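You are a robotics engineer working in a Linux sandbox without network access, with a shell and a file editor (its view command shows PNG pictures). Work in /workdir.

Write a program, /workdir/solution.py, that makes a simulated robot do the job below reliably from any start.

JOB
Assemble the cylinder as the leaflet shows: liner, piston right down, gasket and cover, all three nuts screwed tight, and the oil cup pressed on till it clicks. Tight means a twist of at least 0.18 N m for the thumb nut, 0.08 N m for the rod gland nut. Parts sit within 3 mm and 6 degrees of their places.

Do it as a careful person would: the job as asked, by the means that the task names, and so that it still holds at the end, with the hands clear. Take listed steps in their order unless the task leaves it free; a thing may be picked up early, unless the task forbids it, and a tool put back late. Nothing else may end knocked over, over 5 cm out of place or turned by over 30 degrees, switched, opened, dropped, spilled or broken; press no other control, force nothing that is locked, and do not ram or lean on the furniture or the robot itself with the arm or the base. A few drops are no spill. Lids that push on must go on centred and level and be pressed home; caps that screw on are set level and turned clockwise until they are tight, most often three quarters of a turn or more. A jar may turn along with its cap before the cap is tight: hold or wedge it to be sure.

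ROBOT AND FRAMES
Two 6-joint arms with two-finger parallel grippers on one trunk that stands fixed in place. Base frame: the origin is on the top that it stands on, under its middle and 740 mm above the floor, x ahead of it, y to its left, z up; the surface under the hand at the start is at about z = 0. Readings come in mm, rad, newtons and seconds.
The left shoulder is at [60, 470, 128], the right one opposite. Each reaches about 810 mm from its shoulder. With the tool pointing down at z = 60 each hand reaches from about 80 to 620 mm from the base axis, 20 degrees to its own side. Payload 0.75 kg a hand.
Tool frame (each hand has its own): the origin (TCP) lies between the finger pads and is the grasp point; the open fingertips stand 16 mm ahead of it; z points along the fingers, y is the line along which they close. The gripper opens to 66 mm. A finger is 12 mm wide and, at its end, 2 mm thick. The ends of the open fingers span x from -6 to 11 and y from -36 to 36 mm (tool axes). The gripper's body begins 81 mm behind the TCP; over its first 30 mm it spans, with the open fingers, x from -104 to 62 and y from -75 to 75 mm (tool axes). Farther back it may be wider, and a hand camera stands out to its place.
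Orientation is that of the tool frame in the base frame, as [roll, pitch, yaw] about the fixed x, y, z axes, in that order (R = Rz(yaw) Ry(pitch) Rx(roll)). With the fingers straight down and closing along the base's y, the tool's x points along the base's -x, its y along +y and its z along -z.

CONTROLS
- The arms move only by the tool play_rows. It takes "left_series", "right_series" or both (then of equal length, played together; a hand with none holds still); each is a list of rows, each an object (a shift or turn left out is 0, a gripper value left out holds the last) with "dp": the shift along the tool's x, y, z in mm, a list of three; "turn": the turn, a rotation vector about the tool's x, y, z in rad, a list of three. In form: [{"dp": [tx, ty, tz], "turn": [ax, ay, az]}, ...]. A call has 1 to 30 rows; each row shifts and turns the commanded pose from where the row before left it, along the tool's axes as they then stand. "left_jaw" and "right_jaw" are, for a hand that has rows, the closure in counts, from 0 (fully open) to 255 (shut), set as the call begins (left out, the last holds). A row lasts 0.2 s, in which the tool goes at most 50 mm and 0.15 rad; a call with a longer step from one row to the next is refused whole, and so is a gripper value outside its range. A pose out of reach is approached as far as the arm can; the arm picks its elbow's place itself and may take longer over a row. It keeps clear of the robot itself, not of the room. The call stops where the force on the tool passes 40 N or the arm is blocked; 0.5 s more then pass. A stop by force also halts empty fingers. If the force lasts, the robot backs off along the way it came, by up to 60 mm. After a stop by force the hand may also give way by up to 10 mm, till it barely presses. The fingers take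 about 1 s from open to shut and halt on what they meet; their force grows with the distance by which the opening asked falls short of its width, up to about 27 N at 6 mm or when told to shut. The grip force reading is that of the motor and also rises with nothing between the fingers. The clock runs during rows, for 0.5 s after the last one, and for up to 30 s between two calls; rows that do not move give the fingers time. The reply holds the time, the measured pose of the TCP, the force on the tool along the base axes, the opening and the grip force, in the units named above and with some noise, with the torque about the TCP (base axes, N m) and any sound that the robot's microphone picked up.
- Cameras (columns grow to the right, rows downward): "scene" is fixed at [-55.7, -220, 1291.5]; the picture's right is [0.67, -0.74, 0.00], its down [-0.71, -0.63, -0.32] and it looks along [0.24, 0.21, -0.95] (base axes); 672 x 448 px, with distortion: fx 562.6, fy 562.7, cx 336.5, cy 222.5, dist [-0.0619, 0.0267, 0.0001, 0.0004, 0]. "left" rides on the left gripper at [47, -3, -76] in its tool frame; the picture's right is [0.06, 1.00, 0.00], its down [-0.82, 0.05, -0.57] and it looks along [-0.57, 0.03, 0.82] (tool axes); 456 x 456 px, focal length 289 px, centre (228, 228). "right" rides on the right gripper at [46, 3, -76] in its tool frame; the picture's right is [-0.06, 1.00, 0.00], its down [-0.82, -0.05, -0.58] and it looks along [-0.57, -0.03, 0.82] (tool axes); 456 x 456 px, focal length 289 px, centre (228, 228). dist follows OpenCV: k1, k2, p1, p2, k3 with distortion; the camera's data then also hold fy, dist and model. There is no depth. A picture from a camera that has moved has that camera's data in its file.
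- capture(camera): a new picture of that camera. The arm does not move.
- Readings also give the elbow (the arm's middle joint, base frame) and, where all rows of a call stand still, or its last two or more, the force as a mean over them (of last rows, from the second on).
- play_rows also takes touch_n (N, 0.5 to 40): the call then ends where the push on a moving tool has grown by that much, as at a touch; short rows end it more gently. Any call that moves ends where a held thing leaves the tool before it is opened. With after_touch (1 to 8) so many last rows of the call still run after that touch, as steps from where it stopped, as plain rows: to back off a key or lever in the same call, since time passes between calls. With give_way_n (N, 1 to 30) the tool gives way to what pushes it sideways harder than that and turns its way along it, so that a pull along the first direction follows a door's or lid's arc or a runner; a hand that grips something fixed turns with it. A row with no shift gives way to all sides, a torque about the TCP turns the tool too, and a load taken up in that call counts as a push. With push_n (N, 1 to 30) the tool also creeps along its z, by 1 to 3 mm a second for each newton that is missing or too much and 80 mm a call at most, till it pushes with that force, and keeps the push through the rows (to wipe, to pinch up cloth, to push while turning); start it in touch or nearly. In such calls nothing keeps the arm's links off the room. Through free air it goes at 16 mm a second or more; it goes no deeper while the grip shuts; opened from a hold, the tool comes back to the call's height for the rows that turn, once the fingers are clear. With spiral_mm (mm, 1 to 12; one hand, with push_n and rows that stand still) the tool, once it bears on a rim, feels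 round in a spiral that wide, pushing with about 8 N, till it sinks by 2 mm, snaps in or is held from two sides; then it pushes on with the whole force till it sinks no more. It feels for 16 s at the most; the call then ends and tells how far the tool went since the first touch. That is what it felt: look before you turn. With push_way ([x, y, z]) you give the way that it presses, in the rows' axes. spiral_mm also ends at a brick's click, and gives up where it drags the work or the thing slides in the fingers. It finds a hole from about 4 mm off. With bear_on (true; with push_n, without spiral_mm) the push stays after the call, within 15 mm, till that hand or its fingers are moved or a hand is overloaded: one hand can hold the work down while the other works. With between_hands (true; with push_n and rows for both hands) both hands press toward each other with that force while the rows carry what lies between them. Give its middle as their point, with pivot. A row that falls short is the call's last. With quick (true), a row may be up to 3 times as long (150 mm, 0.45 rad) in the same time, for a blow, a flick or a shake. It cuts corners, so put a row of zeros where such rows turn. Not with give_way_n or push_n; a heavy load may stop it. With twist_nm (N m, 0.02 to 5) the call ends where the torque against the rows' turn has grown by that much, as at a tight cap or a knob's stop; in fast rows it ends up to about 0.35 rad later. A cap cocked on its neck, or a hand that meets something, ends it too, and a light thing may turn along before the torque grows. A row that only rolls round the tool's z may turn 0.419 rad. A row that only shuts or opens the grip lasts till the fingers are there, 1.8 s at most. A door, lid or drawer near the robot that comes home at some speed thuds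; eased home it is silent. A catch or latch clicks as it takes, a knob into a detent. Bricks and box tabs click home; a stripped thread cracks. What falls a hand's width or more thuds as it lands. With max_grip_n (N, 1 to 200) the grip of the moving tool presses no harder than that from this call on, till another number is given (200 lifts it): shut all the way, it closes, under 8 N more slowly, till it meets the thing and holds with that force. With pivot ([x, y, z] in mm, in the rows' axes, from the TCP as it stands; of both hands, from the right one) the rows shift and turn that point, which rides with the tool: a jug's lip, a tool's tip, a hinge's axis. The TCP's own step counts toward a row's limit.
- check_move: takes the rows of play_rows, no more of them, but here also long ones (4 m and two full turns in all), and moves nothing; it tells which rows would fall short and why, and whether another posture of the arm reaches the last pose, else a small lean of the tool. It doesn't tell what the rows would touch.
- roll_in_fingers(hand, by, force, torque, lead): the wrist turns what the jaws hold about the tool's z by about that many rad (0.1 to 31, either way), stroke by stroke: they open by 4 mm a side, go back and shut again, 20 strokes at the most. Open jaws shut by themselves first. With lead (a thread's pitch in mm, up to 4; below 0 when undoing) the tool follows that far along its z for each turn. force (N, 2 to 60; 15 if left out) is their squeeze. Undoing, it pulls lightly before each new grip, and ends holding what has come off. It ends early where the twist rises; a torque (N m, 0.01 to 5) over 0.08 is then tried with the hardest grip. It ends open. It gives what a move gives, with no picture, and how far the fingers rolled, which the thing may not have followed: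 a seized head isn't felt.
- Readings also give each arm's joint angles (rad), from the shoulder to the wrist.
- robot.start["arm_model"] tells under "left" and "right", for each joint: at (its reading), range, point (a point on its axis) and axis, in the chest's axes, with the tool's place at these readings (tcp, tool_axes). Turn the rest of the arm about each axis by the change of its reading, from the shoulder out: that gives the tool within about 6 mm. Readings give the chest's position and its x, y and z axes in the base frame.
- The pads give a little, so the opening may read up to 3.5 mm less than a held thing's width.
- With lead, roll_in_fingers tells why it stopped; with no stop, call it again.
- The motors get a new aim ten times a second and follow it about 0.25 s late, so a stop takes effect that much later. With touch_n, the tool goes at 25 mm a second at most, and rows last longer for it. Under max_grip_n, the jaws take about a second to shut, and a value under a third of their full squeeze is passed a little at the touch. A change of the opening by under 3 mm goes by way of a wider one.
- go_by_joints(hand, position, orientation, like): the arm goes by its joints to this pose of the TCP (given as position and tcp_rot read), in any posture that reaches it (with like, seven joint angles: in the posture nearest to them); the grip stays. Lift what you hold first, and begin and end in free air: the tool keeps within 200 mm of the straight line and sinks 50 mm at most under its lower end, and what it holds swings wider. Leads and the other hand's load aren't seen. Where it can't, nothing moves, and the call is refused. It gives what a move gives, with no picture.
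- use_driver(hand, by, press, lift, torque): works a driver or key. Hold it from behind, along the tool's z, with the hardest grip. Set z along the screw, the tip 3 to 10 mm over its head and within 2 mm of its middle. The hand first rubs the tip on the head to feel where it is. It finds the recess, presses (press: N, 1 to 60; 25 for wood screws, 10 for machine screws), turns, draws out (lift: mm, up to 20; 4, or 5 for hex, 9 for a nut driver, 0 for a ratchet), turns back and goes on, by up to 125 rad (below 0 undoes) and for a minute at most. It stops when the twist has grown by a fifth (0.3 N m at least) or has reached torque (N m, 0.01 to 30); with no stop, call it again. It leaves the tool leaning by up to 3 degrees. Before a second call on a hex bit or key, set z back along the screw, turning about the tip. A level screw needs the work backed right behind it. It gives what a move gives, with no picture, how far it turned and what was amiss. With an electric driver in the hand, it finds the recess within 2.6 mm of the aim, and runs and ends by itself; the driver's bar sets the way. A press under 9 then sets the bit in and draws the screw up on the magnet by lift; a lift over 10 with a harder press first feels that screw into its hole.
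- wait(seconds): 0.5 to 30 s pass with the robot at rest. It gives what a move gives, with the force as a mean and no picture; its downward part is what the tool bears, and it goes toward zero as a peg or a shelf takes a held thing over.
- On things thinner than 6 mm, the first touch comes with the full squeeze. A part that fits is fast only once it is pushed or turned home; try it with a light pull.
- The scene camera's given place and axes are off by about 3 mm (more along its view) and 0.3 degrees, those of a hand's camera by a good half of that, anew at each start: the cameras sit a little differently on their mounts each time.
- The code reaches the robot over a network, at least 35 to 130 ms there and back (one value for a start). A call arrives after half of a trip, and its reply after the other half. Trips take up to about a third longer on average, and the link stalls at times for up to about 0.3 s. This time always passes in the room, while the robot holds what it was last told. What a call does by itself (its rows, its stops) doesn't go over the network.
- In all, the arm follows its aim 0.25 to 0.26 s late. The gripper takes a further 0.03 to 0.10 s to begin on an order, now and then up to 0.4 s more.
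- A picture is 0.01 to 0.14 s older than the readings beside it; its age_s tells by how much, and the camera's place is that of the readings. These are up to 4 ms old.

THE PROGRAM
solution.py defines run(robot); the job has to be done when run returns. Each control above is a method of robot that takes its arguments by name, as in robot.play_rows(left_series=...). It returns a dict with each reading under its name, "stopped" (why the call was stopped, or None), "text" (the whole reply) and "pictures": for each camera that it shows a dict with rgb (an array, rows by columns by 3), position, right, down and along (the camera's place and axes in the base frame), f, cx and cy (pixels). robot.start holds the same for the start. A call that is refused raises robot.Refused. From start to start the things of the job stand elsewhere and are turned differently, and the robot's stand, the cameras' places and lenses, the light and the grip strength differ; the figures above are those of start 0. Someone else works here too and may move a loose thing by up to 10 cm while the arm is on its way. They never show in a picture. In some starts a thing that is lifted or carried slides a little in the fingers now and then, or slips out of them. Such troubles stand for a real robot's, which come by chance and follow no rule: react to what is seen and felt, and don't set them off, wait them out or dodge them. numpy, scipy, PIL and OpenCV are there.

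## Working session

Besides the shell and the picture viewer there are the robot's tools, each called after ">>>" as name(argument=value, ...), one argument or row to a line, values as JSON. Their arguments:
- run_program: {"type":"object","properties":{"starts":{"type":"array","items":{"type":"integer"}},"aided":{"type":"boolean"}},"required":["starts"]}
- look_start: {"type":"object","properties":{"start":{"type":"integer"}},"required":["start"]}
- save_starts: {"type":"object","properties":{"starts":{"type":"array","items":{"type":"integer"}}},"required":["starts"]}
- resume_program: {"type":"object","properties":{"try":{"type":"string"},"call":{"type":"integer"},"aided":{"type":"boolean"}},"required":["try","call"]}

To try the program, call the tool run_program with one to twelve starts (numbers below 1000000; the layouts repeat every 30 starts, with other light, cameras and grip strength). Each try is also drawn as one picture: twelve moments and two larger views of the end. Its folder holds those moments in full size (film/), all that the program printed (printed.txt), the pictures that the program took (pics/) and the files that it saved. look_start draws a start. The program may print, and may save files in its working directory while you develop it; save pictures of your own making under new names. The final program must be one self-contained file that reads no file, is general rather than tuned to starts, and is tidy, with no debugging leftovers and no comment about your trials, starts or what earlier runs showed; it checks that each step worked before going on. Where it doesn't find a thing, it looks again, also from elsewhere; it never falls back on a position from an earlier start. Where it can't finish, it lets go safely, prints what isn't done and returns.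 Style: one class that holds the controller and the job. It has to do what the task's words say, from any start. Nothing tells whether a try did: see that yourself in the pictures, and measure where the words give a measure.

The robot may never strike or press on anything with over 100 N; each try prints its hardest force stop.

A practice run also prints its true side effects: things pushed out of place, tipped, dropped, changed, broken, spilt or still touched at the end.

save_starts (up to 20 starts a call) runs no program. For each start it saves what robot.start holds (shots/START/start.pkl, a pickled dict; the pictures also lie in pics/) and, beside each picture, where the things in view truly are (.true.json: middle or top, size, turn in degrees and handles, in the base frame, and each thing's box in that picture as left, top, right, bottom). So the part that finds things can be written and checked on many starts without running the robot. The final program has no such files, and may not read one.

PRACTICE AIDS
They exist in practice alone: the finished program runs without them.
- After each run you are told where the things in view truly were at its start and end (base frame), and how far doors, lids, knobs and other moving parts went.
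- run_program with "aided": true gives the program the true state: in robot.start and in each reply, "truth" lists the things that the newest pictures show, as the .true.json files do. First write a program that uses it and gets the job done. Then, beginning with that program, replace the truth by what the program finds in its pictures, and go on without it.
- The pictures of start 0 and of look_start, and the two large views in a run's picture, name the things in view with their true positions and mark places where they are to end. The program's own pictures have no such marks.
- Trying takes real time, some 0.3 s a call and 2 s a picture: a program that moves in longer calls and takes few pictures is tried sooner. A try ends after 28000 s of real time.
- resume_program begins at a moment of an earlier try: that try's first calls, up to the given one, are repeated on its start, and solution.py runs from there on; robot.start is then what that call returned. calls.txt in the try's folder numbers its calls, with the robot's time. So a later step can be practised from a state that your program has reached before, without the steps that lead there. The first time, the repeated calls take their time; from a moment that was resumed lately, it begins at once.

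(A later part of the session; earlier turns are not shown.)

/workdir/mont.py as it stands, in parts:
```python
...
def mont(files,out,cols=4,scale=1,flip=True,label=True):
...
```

View /workdir/v/a.png

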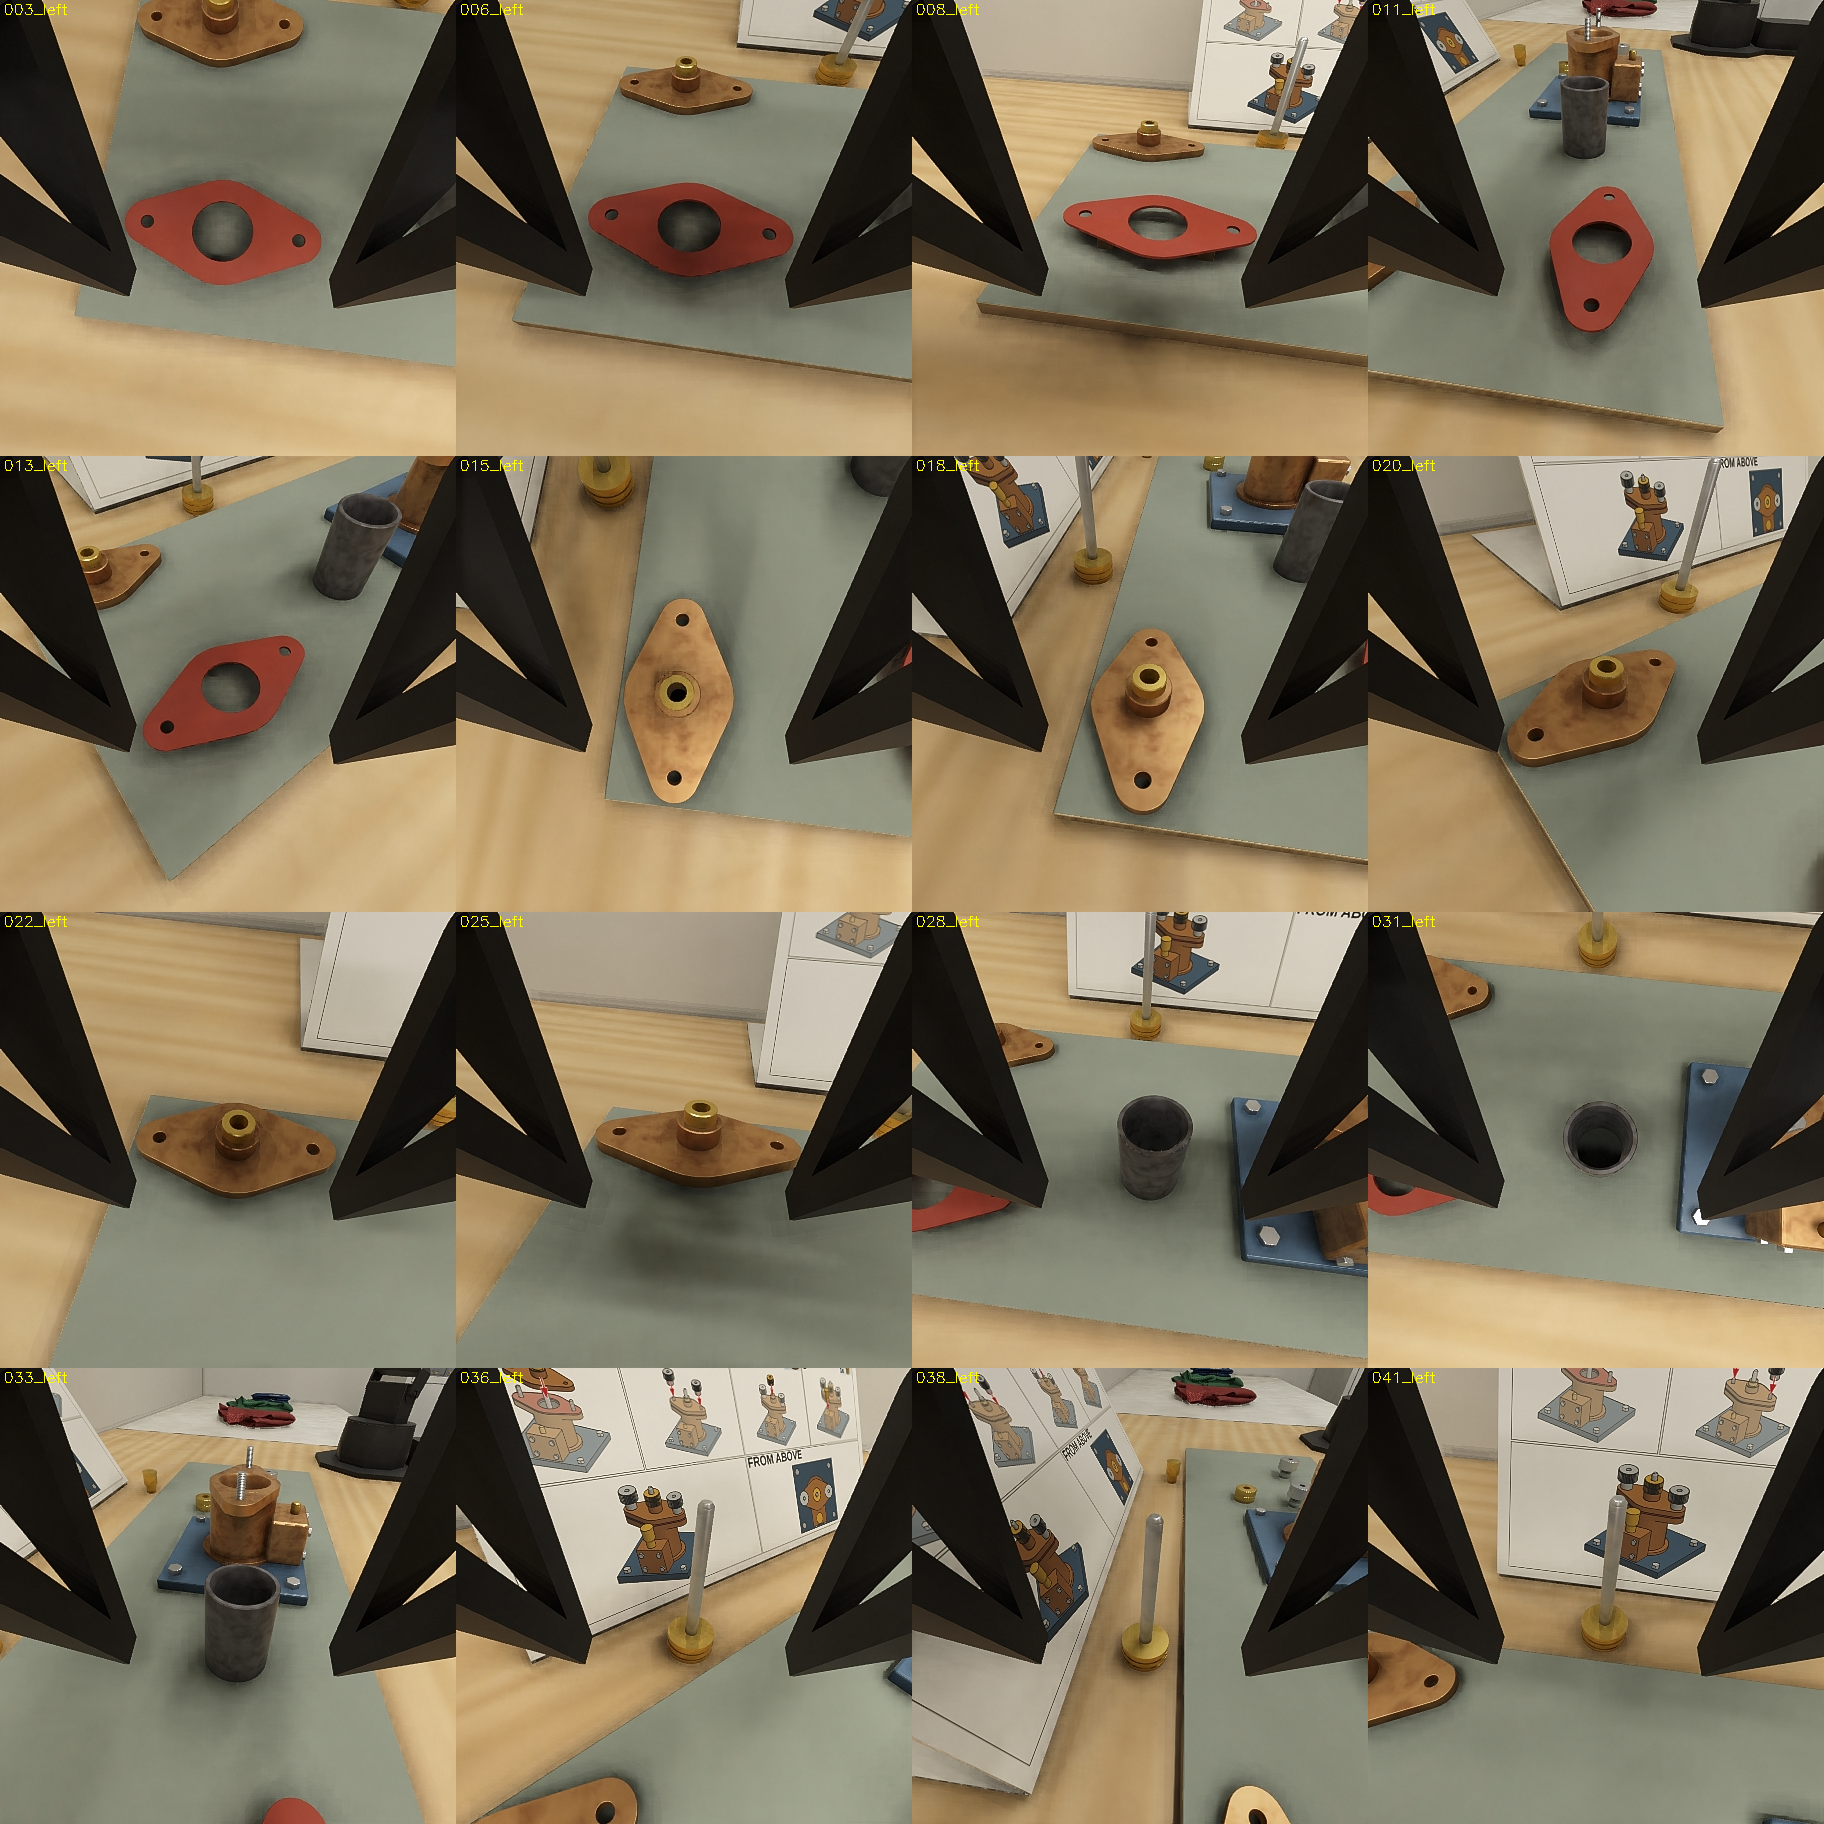

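View /workdir/v/m.png

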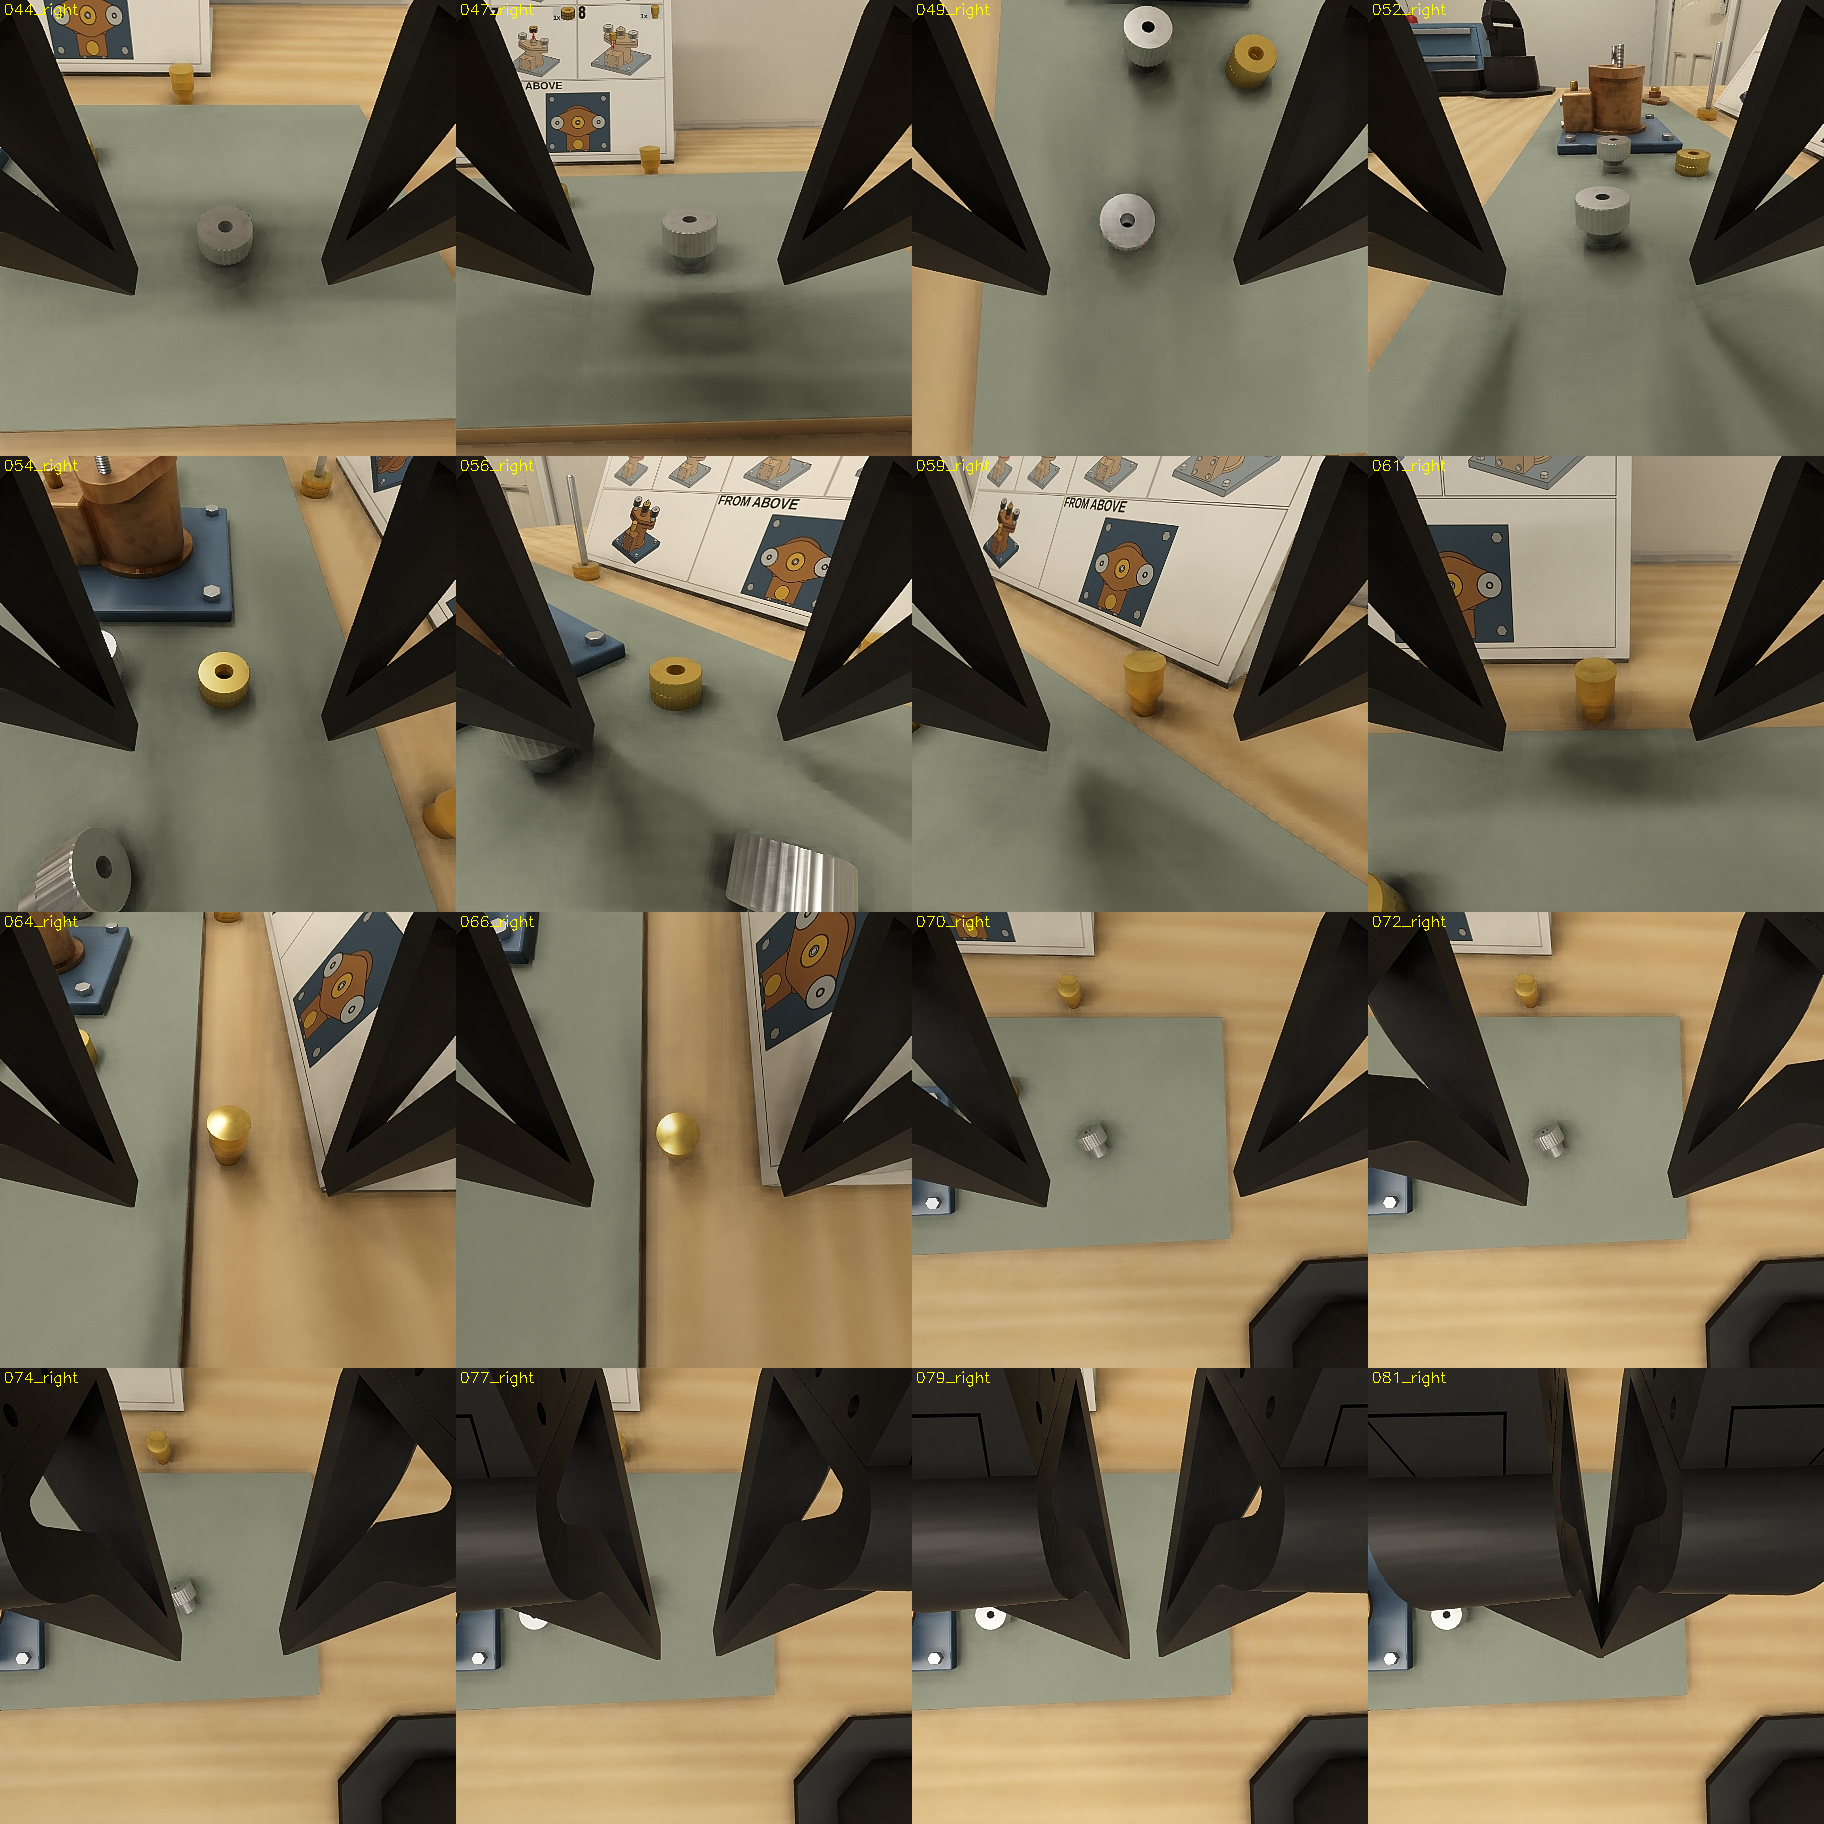

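```bash
cd /workdir && cat > vis0.py <<'E'
import numpy as np, cv2
from scipy.spatial.transform import Rotation as Rot
def unit(v): 
    v=np.asarray(v,float); return v/np.maximum(np.linalg.norm(v,axis=-1,keepdims=True),1e-12)
def rv(v): return cv2.Rodrigues(np.asarray(v,float))[0]
def T_(R=np.eye(3),p=(0,0,0)):
    T=np.eye(4);T[:3,:3]=R;T[:3,3]=p;return T
def inv(T): return T_(T[:3,:3].T,-T[:3,:3].T@T[:3,3])
def ap(T,P): return np.asarray(P,float)@T[:3,:3].T+T[:3,3]
def lozenge(R=28,r=12,d=40,n=(7,7,6)):
    """outline: points, tangents; long axis along x"""
    a=np.arccos((R-r)/d)
    P=[];Tn=[]
    t=np.linspace(-a,a,n[0]); 
    q=[np.c_[d+r*np.cos(t),r*np.sin(t)]];tn=[np.c_[-np.sin(t),np.cos(t)]]
    s=np.linspace(0,1,n[1]+2)[1:-1,None]
    A=np.array([d+r*np.cos(a),r*np.sin(a)]);B=np.array([R*np.cos(a),R*np.sin(a)])
    q.append(A+(B-A)*s);tn.append(np.tile(unit(B-A),(n[1],1)))
    t=np.linspace(a,np.pi-a,n[2]); q.append(np.c_[R*np.cos(t),R*np.sin(t)]);tn.append(np.c_[-np.sin(t),np.cos(t)])
    A2=A*[-1,1];B2=B*[-1,1]
    q.append(B2+(A2-B2)*s);tn.append(np.tile(unit(A2-B2),(n[1],1)))
    q=np.vstack(q);tn=np.vstack(tn)
    return np.vstack([q,-q]),np.vstack([tn,-tn])
class Shape:
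    def __init__(s): s.P=[];s.T=[];s.N=[];s.tag=[];s.sil=[];s.solids=[]
    def add(s,P,T,tag,N=None):
        s.P.append(P);s.T.append(T);s.N.append(np.zeros_like(P) if N is None else np.broadcast_to(N,P.shape));s.tag+= [tag]*len(P)
    def ring(s,r,z,at=(0,0),n=24,tag='',face=0):
        t=np.arange(n)*2*np.pi/n
        s.add(np.c_[at[0]+r*np.cos(t),at[1]+r*np.sin(t),np.full(n,z)],np.c_[-np.sin(t),np.cos(t),np.zeros(n)],tag,np.array([0,0,face],float))
    def cone(s,r0,z0,r1,z1,at=(0,0),n=6,tag='',rings=(1,1),nr=24):
        if rings[0]: s.ring(r0,z0,at,nr,tag+'_b')
        if rings[1]: s.ring(r1,z1,at,nr,tag+'_t')
        if n: s.sil.append((r0,z0,r1,z1,at,n,tag+'_s'))
        t=np.arange(16)*2*np.pi/16; k=(r1-r0)/(z1-z0); c=np.cos(np.pi/16)
        A=np.c_[np.cos(t),np.sin(t),np.full(16,-k*c)]; b=A[:,0]*at[0]+A[:,1]*at[1]+c*(r0-k*z0)
        s.solids.append((np.vstack([A,[[0,0,1],[0,0,-1]]]),np.r_[b,z1,-z0]))
    def prism(s,Q,Tn,z0,z1,tag='',rings=(1,1),hull=None):
        n=len(Q)
        for z,on,t in((z0,rings[0],'_b'),(z1,rings[1],'_t')):
            if on: s.add(np.c_[Q,np.full(n,z)],np.c_[Tn,np.zeros(n)],tag+t)
        H=Q if hull is None else hull
        e=unit(np.roll(H,-1,0)-H);A=np.c_[e[:,1],-e[:,0],np.zeros(len(H))]
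        s.solids.append((np.vstack([A,[[0,0,1],[0,0,-1]]]),np.r_[(A[:,:2]*H).sum(1),z1,-z0]))
    def box(s,x0,x1,y0,y1,z0,z1,tag='',n=12,nv=0,rings=(1,1)):
        H=np.array([[x0,y0],[x1,y0],[x1,y1],[x0,y1]],float);t=((np.arange(n)+1)/(n+1))[:,None]
        Q=np.vstack([H[i]+(H[(i+1)%4]-H[i])*t for i in range(4)]);Tn=np.vstack([np.tile(unit(H[(i+1)%4]-H[i]),(n,1)) for i in range(4)])
        s.prism(Q,Tn,z0,z1,tag,rings,H)
        for h in H if nv else []:
            s.add(np.c_[np.tile(h,(nv,1)),z0+(z1-z0)*(np.arange(nv)+1)/(nv+1)],np.tile([0,0,1.],(nv,1)),tag+'_v')
    def outline(s,eye):
        P=list(s.P);T=list(s.T);N=list(s.N);tag=list(s.tag)
        for r0,z0,r1,z1,at,n,tg in s.sil:
            e=eye[:2]-at;D=max(np.linalg.norm(e),1e-6);k=(r1-r0)/(z1-z0)
            c=(r0+k*(eye[2]-z0))/D; a=np.arccos(np.clip(c,-1,1)); t=(np.arange(n)+.5)/n
            for sg in(-1,1):
                b=np.arctan2(e[1],e[0])+sg*a;u=np.array([np.cos(b),np.sin(b)])
                P.append(np.c_[at+(r0+(r1-r0)*t)[:,None]*u,z0+(z1-z0)*t]);T.append(np.tile(unit(np.r_[k*u,1]),(n,1)))
                N.append(np.zeros((n,3)) if abs(c)<1 else np.tile(P[-1][0]-eye,(n,1)));tag+=[tg]*n
        P=np.vstack(P);N=np.vstack(N)
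        return P,np.vstack(T),((eye-P)*N).sum(1)>=0,np.array(tag)
    def hides(s,P,eye,grow=-0.25):
        D=eye-P;out=np.zeros(len(P),bool)
        for A,b in s.solids:
            num=b+grow-P@A.T;den=D@A.T
            with np.errstate(divide='ignore',invalid='ignore'): t=num/den
            lo=np.where(den<0,t,0).max(1).clip(0);hi=np.where(den>0,t,1).min(1).clip(None,1)
            out|=(lo<hi)&~((den==0)&(num<0)).any(1)
        return out
class View:
    def __init__(s,pic):
        s.rgb=pic['rgb'];s.f=pic['f'];s.c=np.array([pic['cx'],pic['cy']])-(0 if 'dist' in pic else .5);s.dist=pic.get('dist')
        U,_,V=np.linalg.svd(np.c_[pic['right'],pic['down'],pic['along']])
        s.T0=T_(U@V,pic['position']);s.T=s.T0.copy()
        s.img=cv2.GaussianBlur(np.sqrt(s.rgb.astype(np.float32)+10)*16,(0,0),0.7)
        s.block=np.zeros(s.rgb.shape[:2],bool)
    def px(s,C):
        z=np.maximum(C[...,2:],1e-3);q=C[...,:2]/z
        if s.dist is not None:
            r2=(q*q).sum(-1,keepdims=True);q=q*(1+s.dist[0]*r2+s.dist[1]*r2*r2)
        return q*s.f+s.c
    def project(s,P): return s.px(ap(inv(s.T),P))
    def free(s,uv,m=3):
        h,w=s.block.shape;ok=(uv[:,0]>m)&(uv[:,1]>m)&(uv[:,0]<w-1-m)&(uv[:,1]<h-1-m)
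        q=np.where(ok[:,None],uv,0).round().astype(int)
        return ok&~s.block[q[:,1],q[:,0]]
    def profile(s,uv,n,L,step=0.5):
        k=np.arange(-L-1,L+1.01,step);t=n[:,::-1]*[1,-1];acc=0
        for o in(-1.5,0,1.5):
            q=(uv[:,None]+k[None,:,None]*n[:,None]+o*t[:,None]).astype(np.float32)
            acc=acc+cv2.remap(s.img,q[...,0],q[...,1],cv2.INTER_LINEAR,borderMode=cv2.BORDER_REPLICATE)
        m=int(1/step);g=np.linalg.norm(acc[:,2*m:]-acc[:,:-2*m],axis=2)/6
        k=k[m:-m]
        q=(uv[:,None]+k[None,:,None]*n[:,None]).reshape(-1,2)
        return k,g*s.free(q,1).reshape(g.shape)
def peaks(k,g,K=4):
    a,b,c=g[:,:-2],g[:,1:-1],g[:,2:]
    pk=(b>a)&(b>=c)&(a>0)&(c>0);h=np.where(pk,b,0)
    off=k[1:-1]+(k[1]-k[0])*np.clip(0.5*(a-c)/np.minimum(a-2*b+c,-1e-6),-1,1)
    i=np.argsort(-h,1)[:,:K]
    return np.take_along_axis(off,i,1),np.take_along_axis(h,i,1)
def sample(view,shape,Tco,L,extra=None):
    eye=inv(Tco)[:3,3];P,Tn,ok,tag=shape.outline(eye)
    C=ap(Tco,P);uv=view.px(C);ok=ok&(C[:,2]>15)&view.free(uv)
    ok[ok]=~shape.hides(P[ok],eye)
    if extra is not None: ok[ok]=~extra(C[ok])
    t=unit(view.px(ap(Tco,P+0.05*Tn))-uv);n=t[:,::-1]*[1,-1]
    idx=np.flatnonzero(ok)
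    if not len(idx): return idx,P,C,uv,n,np.zeros((0,4)),np.zeros((0,4)),tag
    off,h=peaks(*view.profile(uv[idx],n[idx],L))
    return idx,P,C,uv,n,off,h,tag
def soft(off,h,pred,sig):
    w=h*h/(h*h+36)*np.sqrt(h/6)*np.exp(-0.5*((off-pred[:,None])/sig)**2);S=w.sum(1)
    return (w*off).sum(1)/(S+1e-9),S/(S+0.15)
def fit(view,shape,Tco,Ls=(12,6,3,3),prior=(20,0.2),extra=None):
    """refine pose of shape in the camera"""
    T0=Tco.copy()
    for L in Ls:
        idx,P,C,uv,n,off,h,tag=sample(view,shape,Tco,L,extra)
        if len(idx)<6: return Tco,0,0,9
        C=C[idx];n=n[idx];c0=Tco[:3,3]
        g=view.f/C[:,2:]*np.c_[n,-(n*C[:,:2]).sum(1)/C[:,2]]
        J=np.c_[g,np.cross(C-c0,g)];x=np.zeros(6);W=np.diag([prior[0]**-2]*3+[prior[1]**-2]*3)
        for sig in np.geomspace(L/1.5,max(L/6,0.7),6):
            tg,w=soft(off,h,J@x,sig);w=w/max(sig,1)**2
            x=np.linalg.solve(J.T@(J*w[:,None])+W,J.T@(w*tg))
        Tco=T_(rv(x[3:])@Tco[:3,:3],c0+x[:3])
    tg,w=soft(off,h,J@x,0.8);r=tg-J@x
    return Tco,w.mean(),len(idx),np.sqrt((w*r*r).sum()/w.sum())
def shift_search(view,shape,Tco,rng=50,stepp=2):
    eye=inv(Tco)[:3,3];P,Tn,ok,tag=shape.outline(eye)
    C=ap(Tco,P);uv=view.px(C);ok=ok&(C[:,2]>15);ok[ok]=~shape.hides(P[ok],eye)
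    t=unit(view.px(ap(Tco,P+0.05*Tn))-uv);n=(t[:,::-1]*[1,-1])[ok];uv=uv[ok]
    im=cv2.GaussianBlur(view.img,(0,0),1.2);gx=cv2.Sobel(im,-1,1,0)/8;gy=cv2.Sobel(im,-1,0,1)/8
    H,W=view.block.shape;pad=600;sc=0
    maps=[]
    for a in np.arange(8)*np.pi/8:
        g=np.linalg.norm(gx*np.cos(a)+gy*np.sin(a),axis=2);m=np.linalg.norm(np.concatenate([gx,gy],2),axis=2)
        v=(g/(m+1.5))**4*m/(m+3);v[view.block]=0.15
        maps.append(np.pad(cv2.GaussianBlur(v,(0,0),1),pad,constant_values=0.15))
    b=(np.round(np.arctan2(n[:,1],n[:,0])/(np.pi/8)).astype(int))%8
    for (u,v),k in zip(uv.round().astype(int)+pad,b):
        if rng<u<W+2*pad-rng-1 and rng<v<H+2*pad-rng-1: sc=sc+maps[k][v-rng:v+rng+1,u-rng:u+rng+1]
    j,i=np.unravel_index(np.argmax(sc),sc.shape);d=np.array([i,j])-rng
    m=uv.mean(0);a=unit(np.r_[(m-view.c)/view.f,1]);b=unit(np.r_[(m+d-view.c)/view.f,1])
    return T_(rv(np.cross(a,b)))@Tco
def draw(view,items,scale=2,flip=True,crop=None):
    im=cv2.resize(view.rgb[...,::-1],None,fx=scale,fy=scale,interpolation=cv2.INTER_CUBIC)
    for shape,Tco in items:
        idx,P,C,uv,n,off,h,tag=sample(view,shape,Tco,2)
        for u in uv[idx]: cv2.circle(im,tuple(((u+.5)*scale*16-8).astype(int)),12,(0,255,0),-1,cv2.LINE_AA,4)
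    if crop is not None:
        c=(np.clip(crop[0],crop[1],np.array(view.block.shape[::-1])-crop[1])*scale).astype(int);r=crop[1]*scale;im=im[c[1]-r:c[1]+r,c[0]-r:c[0]+r]
    return im[::-1,::-1].copy() if flip else im
def darkblock(view):
    d=(cv2.GaussianBlur(view.rgb,(0,0),1).max(2)<62).astype(np.uint8)
    d=cv2.morphologyEx(d,cv2.MORPH_OPEN,np.ones((5,5)))
    n,lab=cv2.connectedComponents(d);keep=[l for l in set(lab[-1,:])|set(lab[250:,0])|set(lab[250:,-1]) if l]
    view.block=cv2.dilate(np.isin(lab,keep).astype(np.uint8),np.ones((7,7)))>0
E
cat > m1.py <<'E'
from vis0 import *
import pickle,mont
np.set_printoptions(precision=2,suppress=True,linewidth=170)
PAR=dict(px0=-56,px1=56,py=62,pz=8,bore=19.5,fz=68,ft=8,fR=28,fr=12,fd=40,sd=40,sr=3,sz=87,br=25,footr=30,footz=12,cx0=-56,cy=20,cz=42,nx=-41,nr=4,nz=52,bx=46,by=51,bz=12,bR=5.5)
def casting(p):
    s=Shape()
    s.box(p['px0'],p['px1'],-p['py'],p['py'],0,p['pz'],'plate',16)
    Q,Tn=lozenge(p['fR'],p['fr'],p['fd']);R=np.array([[0,1],[-1,0]])
    s.prism(Q@R,Tn@R,p['fz']-p['ft'],p['fz'],'flange')
    s.ring(p['bore'],p['fz'],n=32,tag='bore',face=1)
    s.cone(p['br'],p['footz'],p['br'],p['fz']-p['ft'],n=8,tag='barrel',rings=(0,0))
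    s.cone(p['footr'],p['pz'],p['footr'],p['footz'],n=0,tag='foot',nr=32)
    s.box(p['cx0'],-15,-p['cy'],p['cy'],p['pz'],p['cz'],'chest',6,4)
    for sg in(-1,1):
        s.cone(p['sr'],p['fz'],p['sr'],p['sz'],(0,sg*p['sd']),n=5,tag='stud',nr=8)
        for sx in(-1,1): s.cone(p['bR'],p['pz'],p['bR'],p['bz'],(sx*p['bx'],sg*p['by']),n=0,tag='bolt',rings=(0,1),nr=12)
    s.cone(p['nr'],p['cz'],p['nr'],p['nz'],(p['nx'],0),n=3,tag='nip',nr=8)
    return s
def caps(run):
    log=pickle.load(open(f'runs/{run}/log.pkl','rb'));last=log[0][1];out=[]
    for e in log:
        if e[0]=='go': last=e[4]
        if e[0]=='cap' and e[1]!='scene':
            v=View(e[3]['pictures'][e[1]]);v.hand=e[1];v.read=last;darkblock(v);out.append(v)
    return out
if __name__=='__main__':
    V=caps('004_start0');s=casting(PAR);W=T_(p=(287,-30,9));ims=[]
    for v in V:
        T=inv(v.T0)@W;T=shift_search(v,s,T);T,q,n,r=fit(v,s,T,(16,10,6,4));v.Tco=T;print(q,n,r)
        ims.append(draw(v,[(s,T)],2,crop=(v.px(ap(T,[0,0,30])),140)))
    pickle.dump([v.Tco for v in V],open('v/T.pkl','wb'))
    mont.mont(ims[:1]+ims[2:4]+ims[5:7]+ims[9:10],'v/m.png',3)
E
python3 m1.py
```

```text
0.7855010917847217 334 0.7490001847406215
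0.7155487628613559 309 0.7417202628023626
0.6977306307148157 304 0.6710747163218179
0.7071475169832929 227 0.7702610760556027
0.7677798905566122 283 0.7638818586583487
0.7509808485510719 303 0.7721689196836212
0.747014520576445 288 0.8030532890698795
0.7242657932712513 298 0.736848842549996
0.7377723147880408 292 0.7544033371946338
0.6946076812499226 332 0.8752264705737686
0.7627452567111398 334 0.7639254883912014
```

View /workdir/v/m.png

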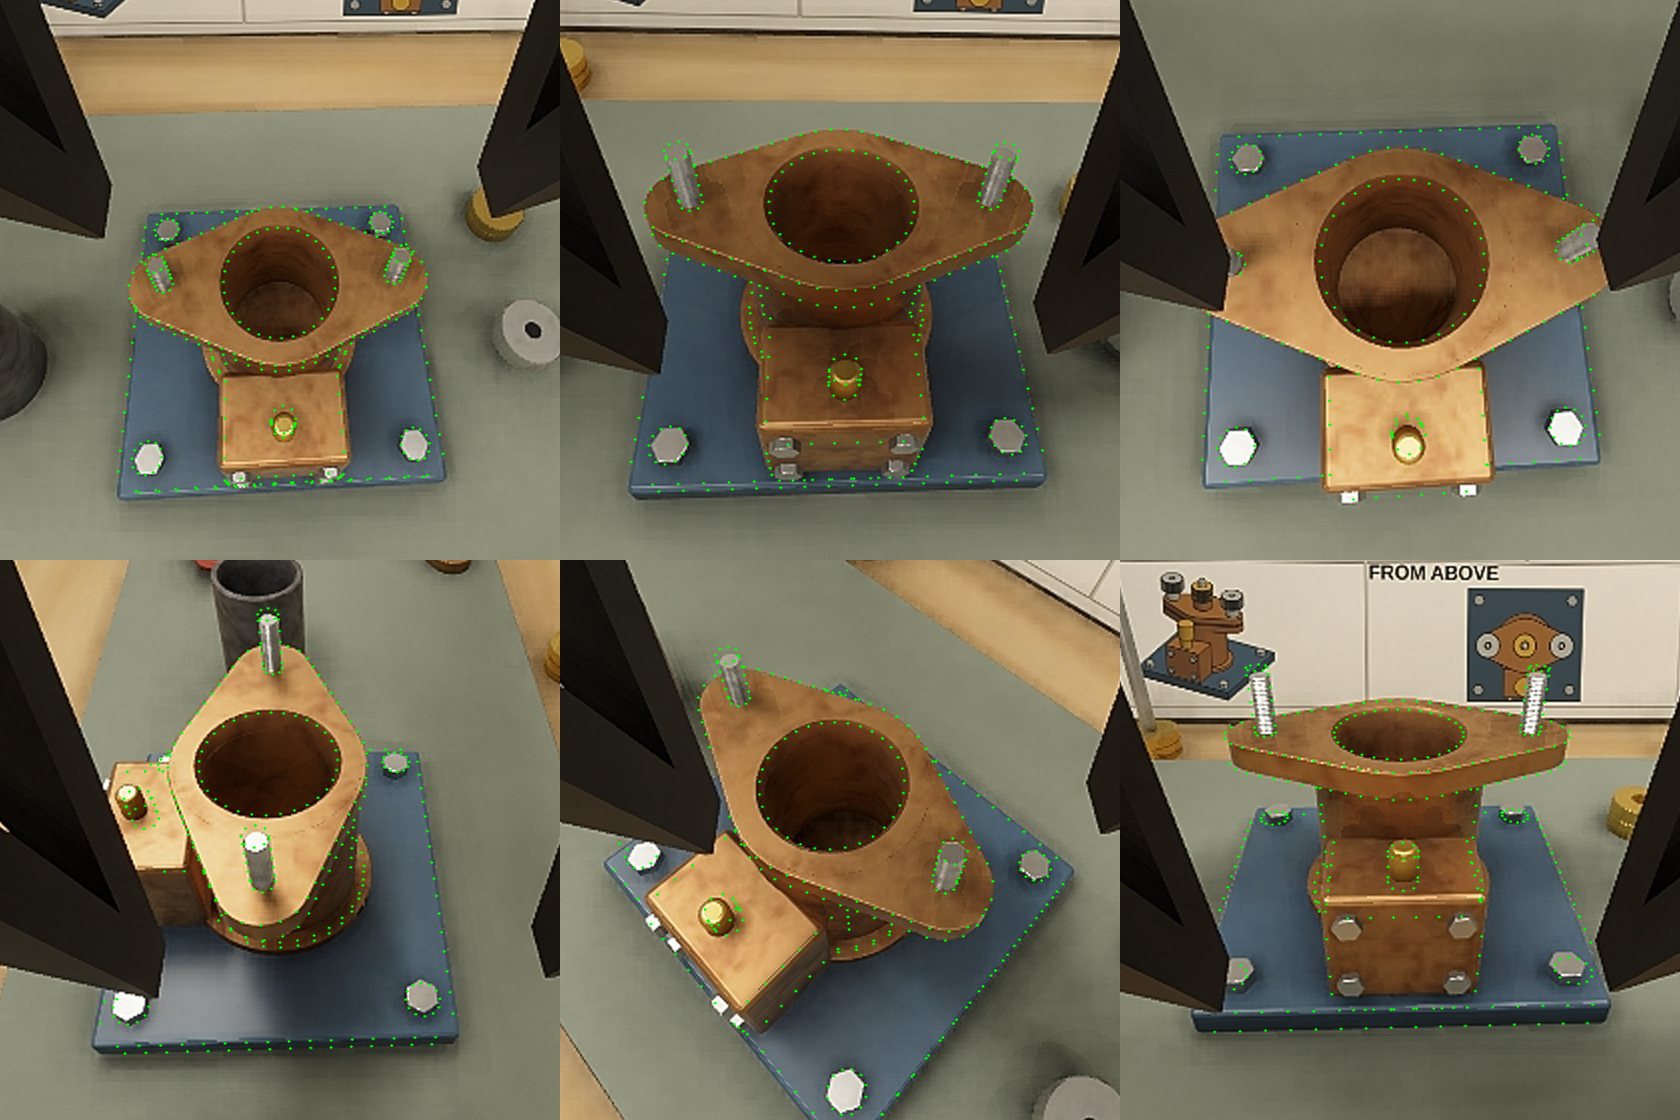

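```bash
cd /workdir && cat > ba.py <<'E'
from vis0 import *
def bundle(V,Ts,build,par,free,Ls=(6,5,4,3,3,2.5),pose_prior=(50,0.5),par_prior=3,extra=None):
    par=dict(par);Ts=[T.copy() for T in Ts];m=len(free)
    for L in Ls:
        s=build(par);alt=[build({**par,k:par[k]+1e-3}) for k in free];Js=[];offs=[];hs=[];tags=[]
        for i,(v,T) in enumerate(zip(V,Ts)):
            idx,P,C,uv,n,off,h,tag=sample(v,s,T,L,extra);eye=inv(T)[:3,3]
            C=C[idx];n=n[idx];g=v.f/C[:,2:]*np.c_[n,-(n*C[:,:2]).sum(1)/C[:,2]]
            J=np.zeros((len(idx),m+6*len(V)));J[:,m+6*i:m+6*i+6]=np.c_[g,np.cross(C-T[:3,3],g)]
            for j,a in enumerate(alt): J[:,j]=(((a.outline(eye)[0][idx]-P[idx])/1e-3@T[:3,:3].T)*g).sum(1)
            Js.append(J);offs.append(off);hs.append(h);tags.append(tag[idx])
        J=np.vstack(Js);off=np.vstack(offs);h=np.vstack(hs);tags=np.concatenate(tags);x=np.zeros(J.shape[1])
        W=np.diag([par_prior**-2]*m+([pose_prior[0]**-2]*3+[pose_prior[1]**-2]*3)*len(V))
        for sig in np.geomspace(L/1.3,max(L/5,0.7),8):
            tg,w=soft(off,h,J@x,sig);H=J.T@(J*w[:,None])+W;x=np.linalg.solve(H,J.T@(w*tg))
        for j,k in enumerate(free): par[k]+=x[j]
        for i,T in enumerate(Ts):
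            d=x[m+6*i:m+6*i+6];Ts[i]=T_(rv(d[3:])@T[:3,:3],T[:3,3]+d[:3])
    r=tg-J@x;sd=np.sqrt(np.diag(np.linalg.inv(H)))[:m]*0.4
    print('rms',np.sqrt((w*r*r).sum()/w.sum()),'w',w.mean())
    print(' '.join(f'{k}={par[k]:.2f}({e:.2f})' for k,e in zip(free,sd)))
    print(' '.join(f'{t}:{w[tags==t].mean():.2f}/{np.sqrt((w*r*r)[tags==t].sum()/w[tags==t].sum()):.2f}' for t in sorted(set(tags))))
    return par,Ts
E
cat > m2.py <<'E'
from m1 import *
from ba import *
V=caps('004_start0');Ts=pickle.load(open('v/T.pkl','rb'))
P=dict(PAR,px0=-58,px1=58,fz=70,cz=47,nz=56,nx=-43,bx=47,cy=21,footr=31)
def b(p): return casting({**p,'fr':52-p['fd']})
free=[k for k in P if k not in('fr',)]
P,Ts=bundle(V,Ts,b,P,free,Ls=(8,6,5,4,3,3,2.5))
pickle.dump(Ts,open('v/T2.pkl','wb'))
s=b(P)
ims=[draw(v,[(s,T)],3,crop=(v.px(ap(T,[0,0,30])),120)) for v,T in zip(V,Ts)]
mont.mont([ims[2],ims[5],ims[9],ims[7]],'v/m.png',2)
E
python3 m2.py
```

```text
rms 0.44789944022643735 w 0.8643208992006829
px0=-57.50(0.04) px1=57.92(0.06) py=61.42(0.04) pz=8.89(0.11) bore=20.66(0.02) fz=69.46(0.12) ft=7.48(0.05) fR=27.97(0.02) fd=40.12(0.04) sd=40.00(0.03) sr=2.69(0.01) sz=86.68(0.13) br=26.96(0.05) footr=32.94(0.03) footz=13.37(0.17) cx0=-52.80(0.04) cy=21.52(0.03) cz=46.52(0.13) nx=-42.47(0.04) nr=3.41(0.02) nz=55.88(0.14) bx=46.07(0.03) by=50.13(0.04) bz=14.26(0.11) bR=4.94(0.01)
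barrel_s:0.84/0.54 bolt_t:0.93/0.34 bore:0.92/0.33 chest_b:0.74/0.68 chest_t:0.80/0.64 chest_v:0.88/0.42 flange_b:0.76/0.61 flange_t:0.90/0.28 foot_b:0.87/0.48 foot_t:0.92/0.24 nip_b:0.80/0.64 nip_s:0.84/0.57 nip_t:0.88/0.51 plate_b:0.83/0.51 plate_t:0.84/0.42 stud_b:0.81/0.69 stud_s:0.88/0.51 stud_t:0.81/0.57
```

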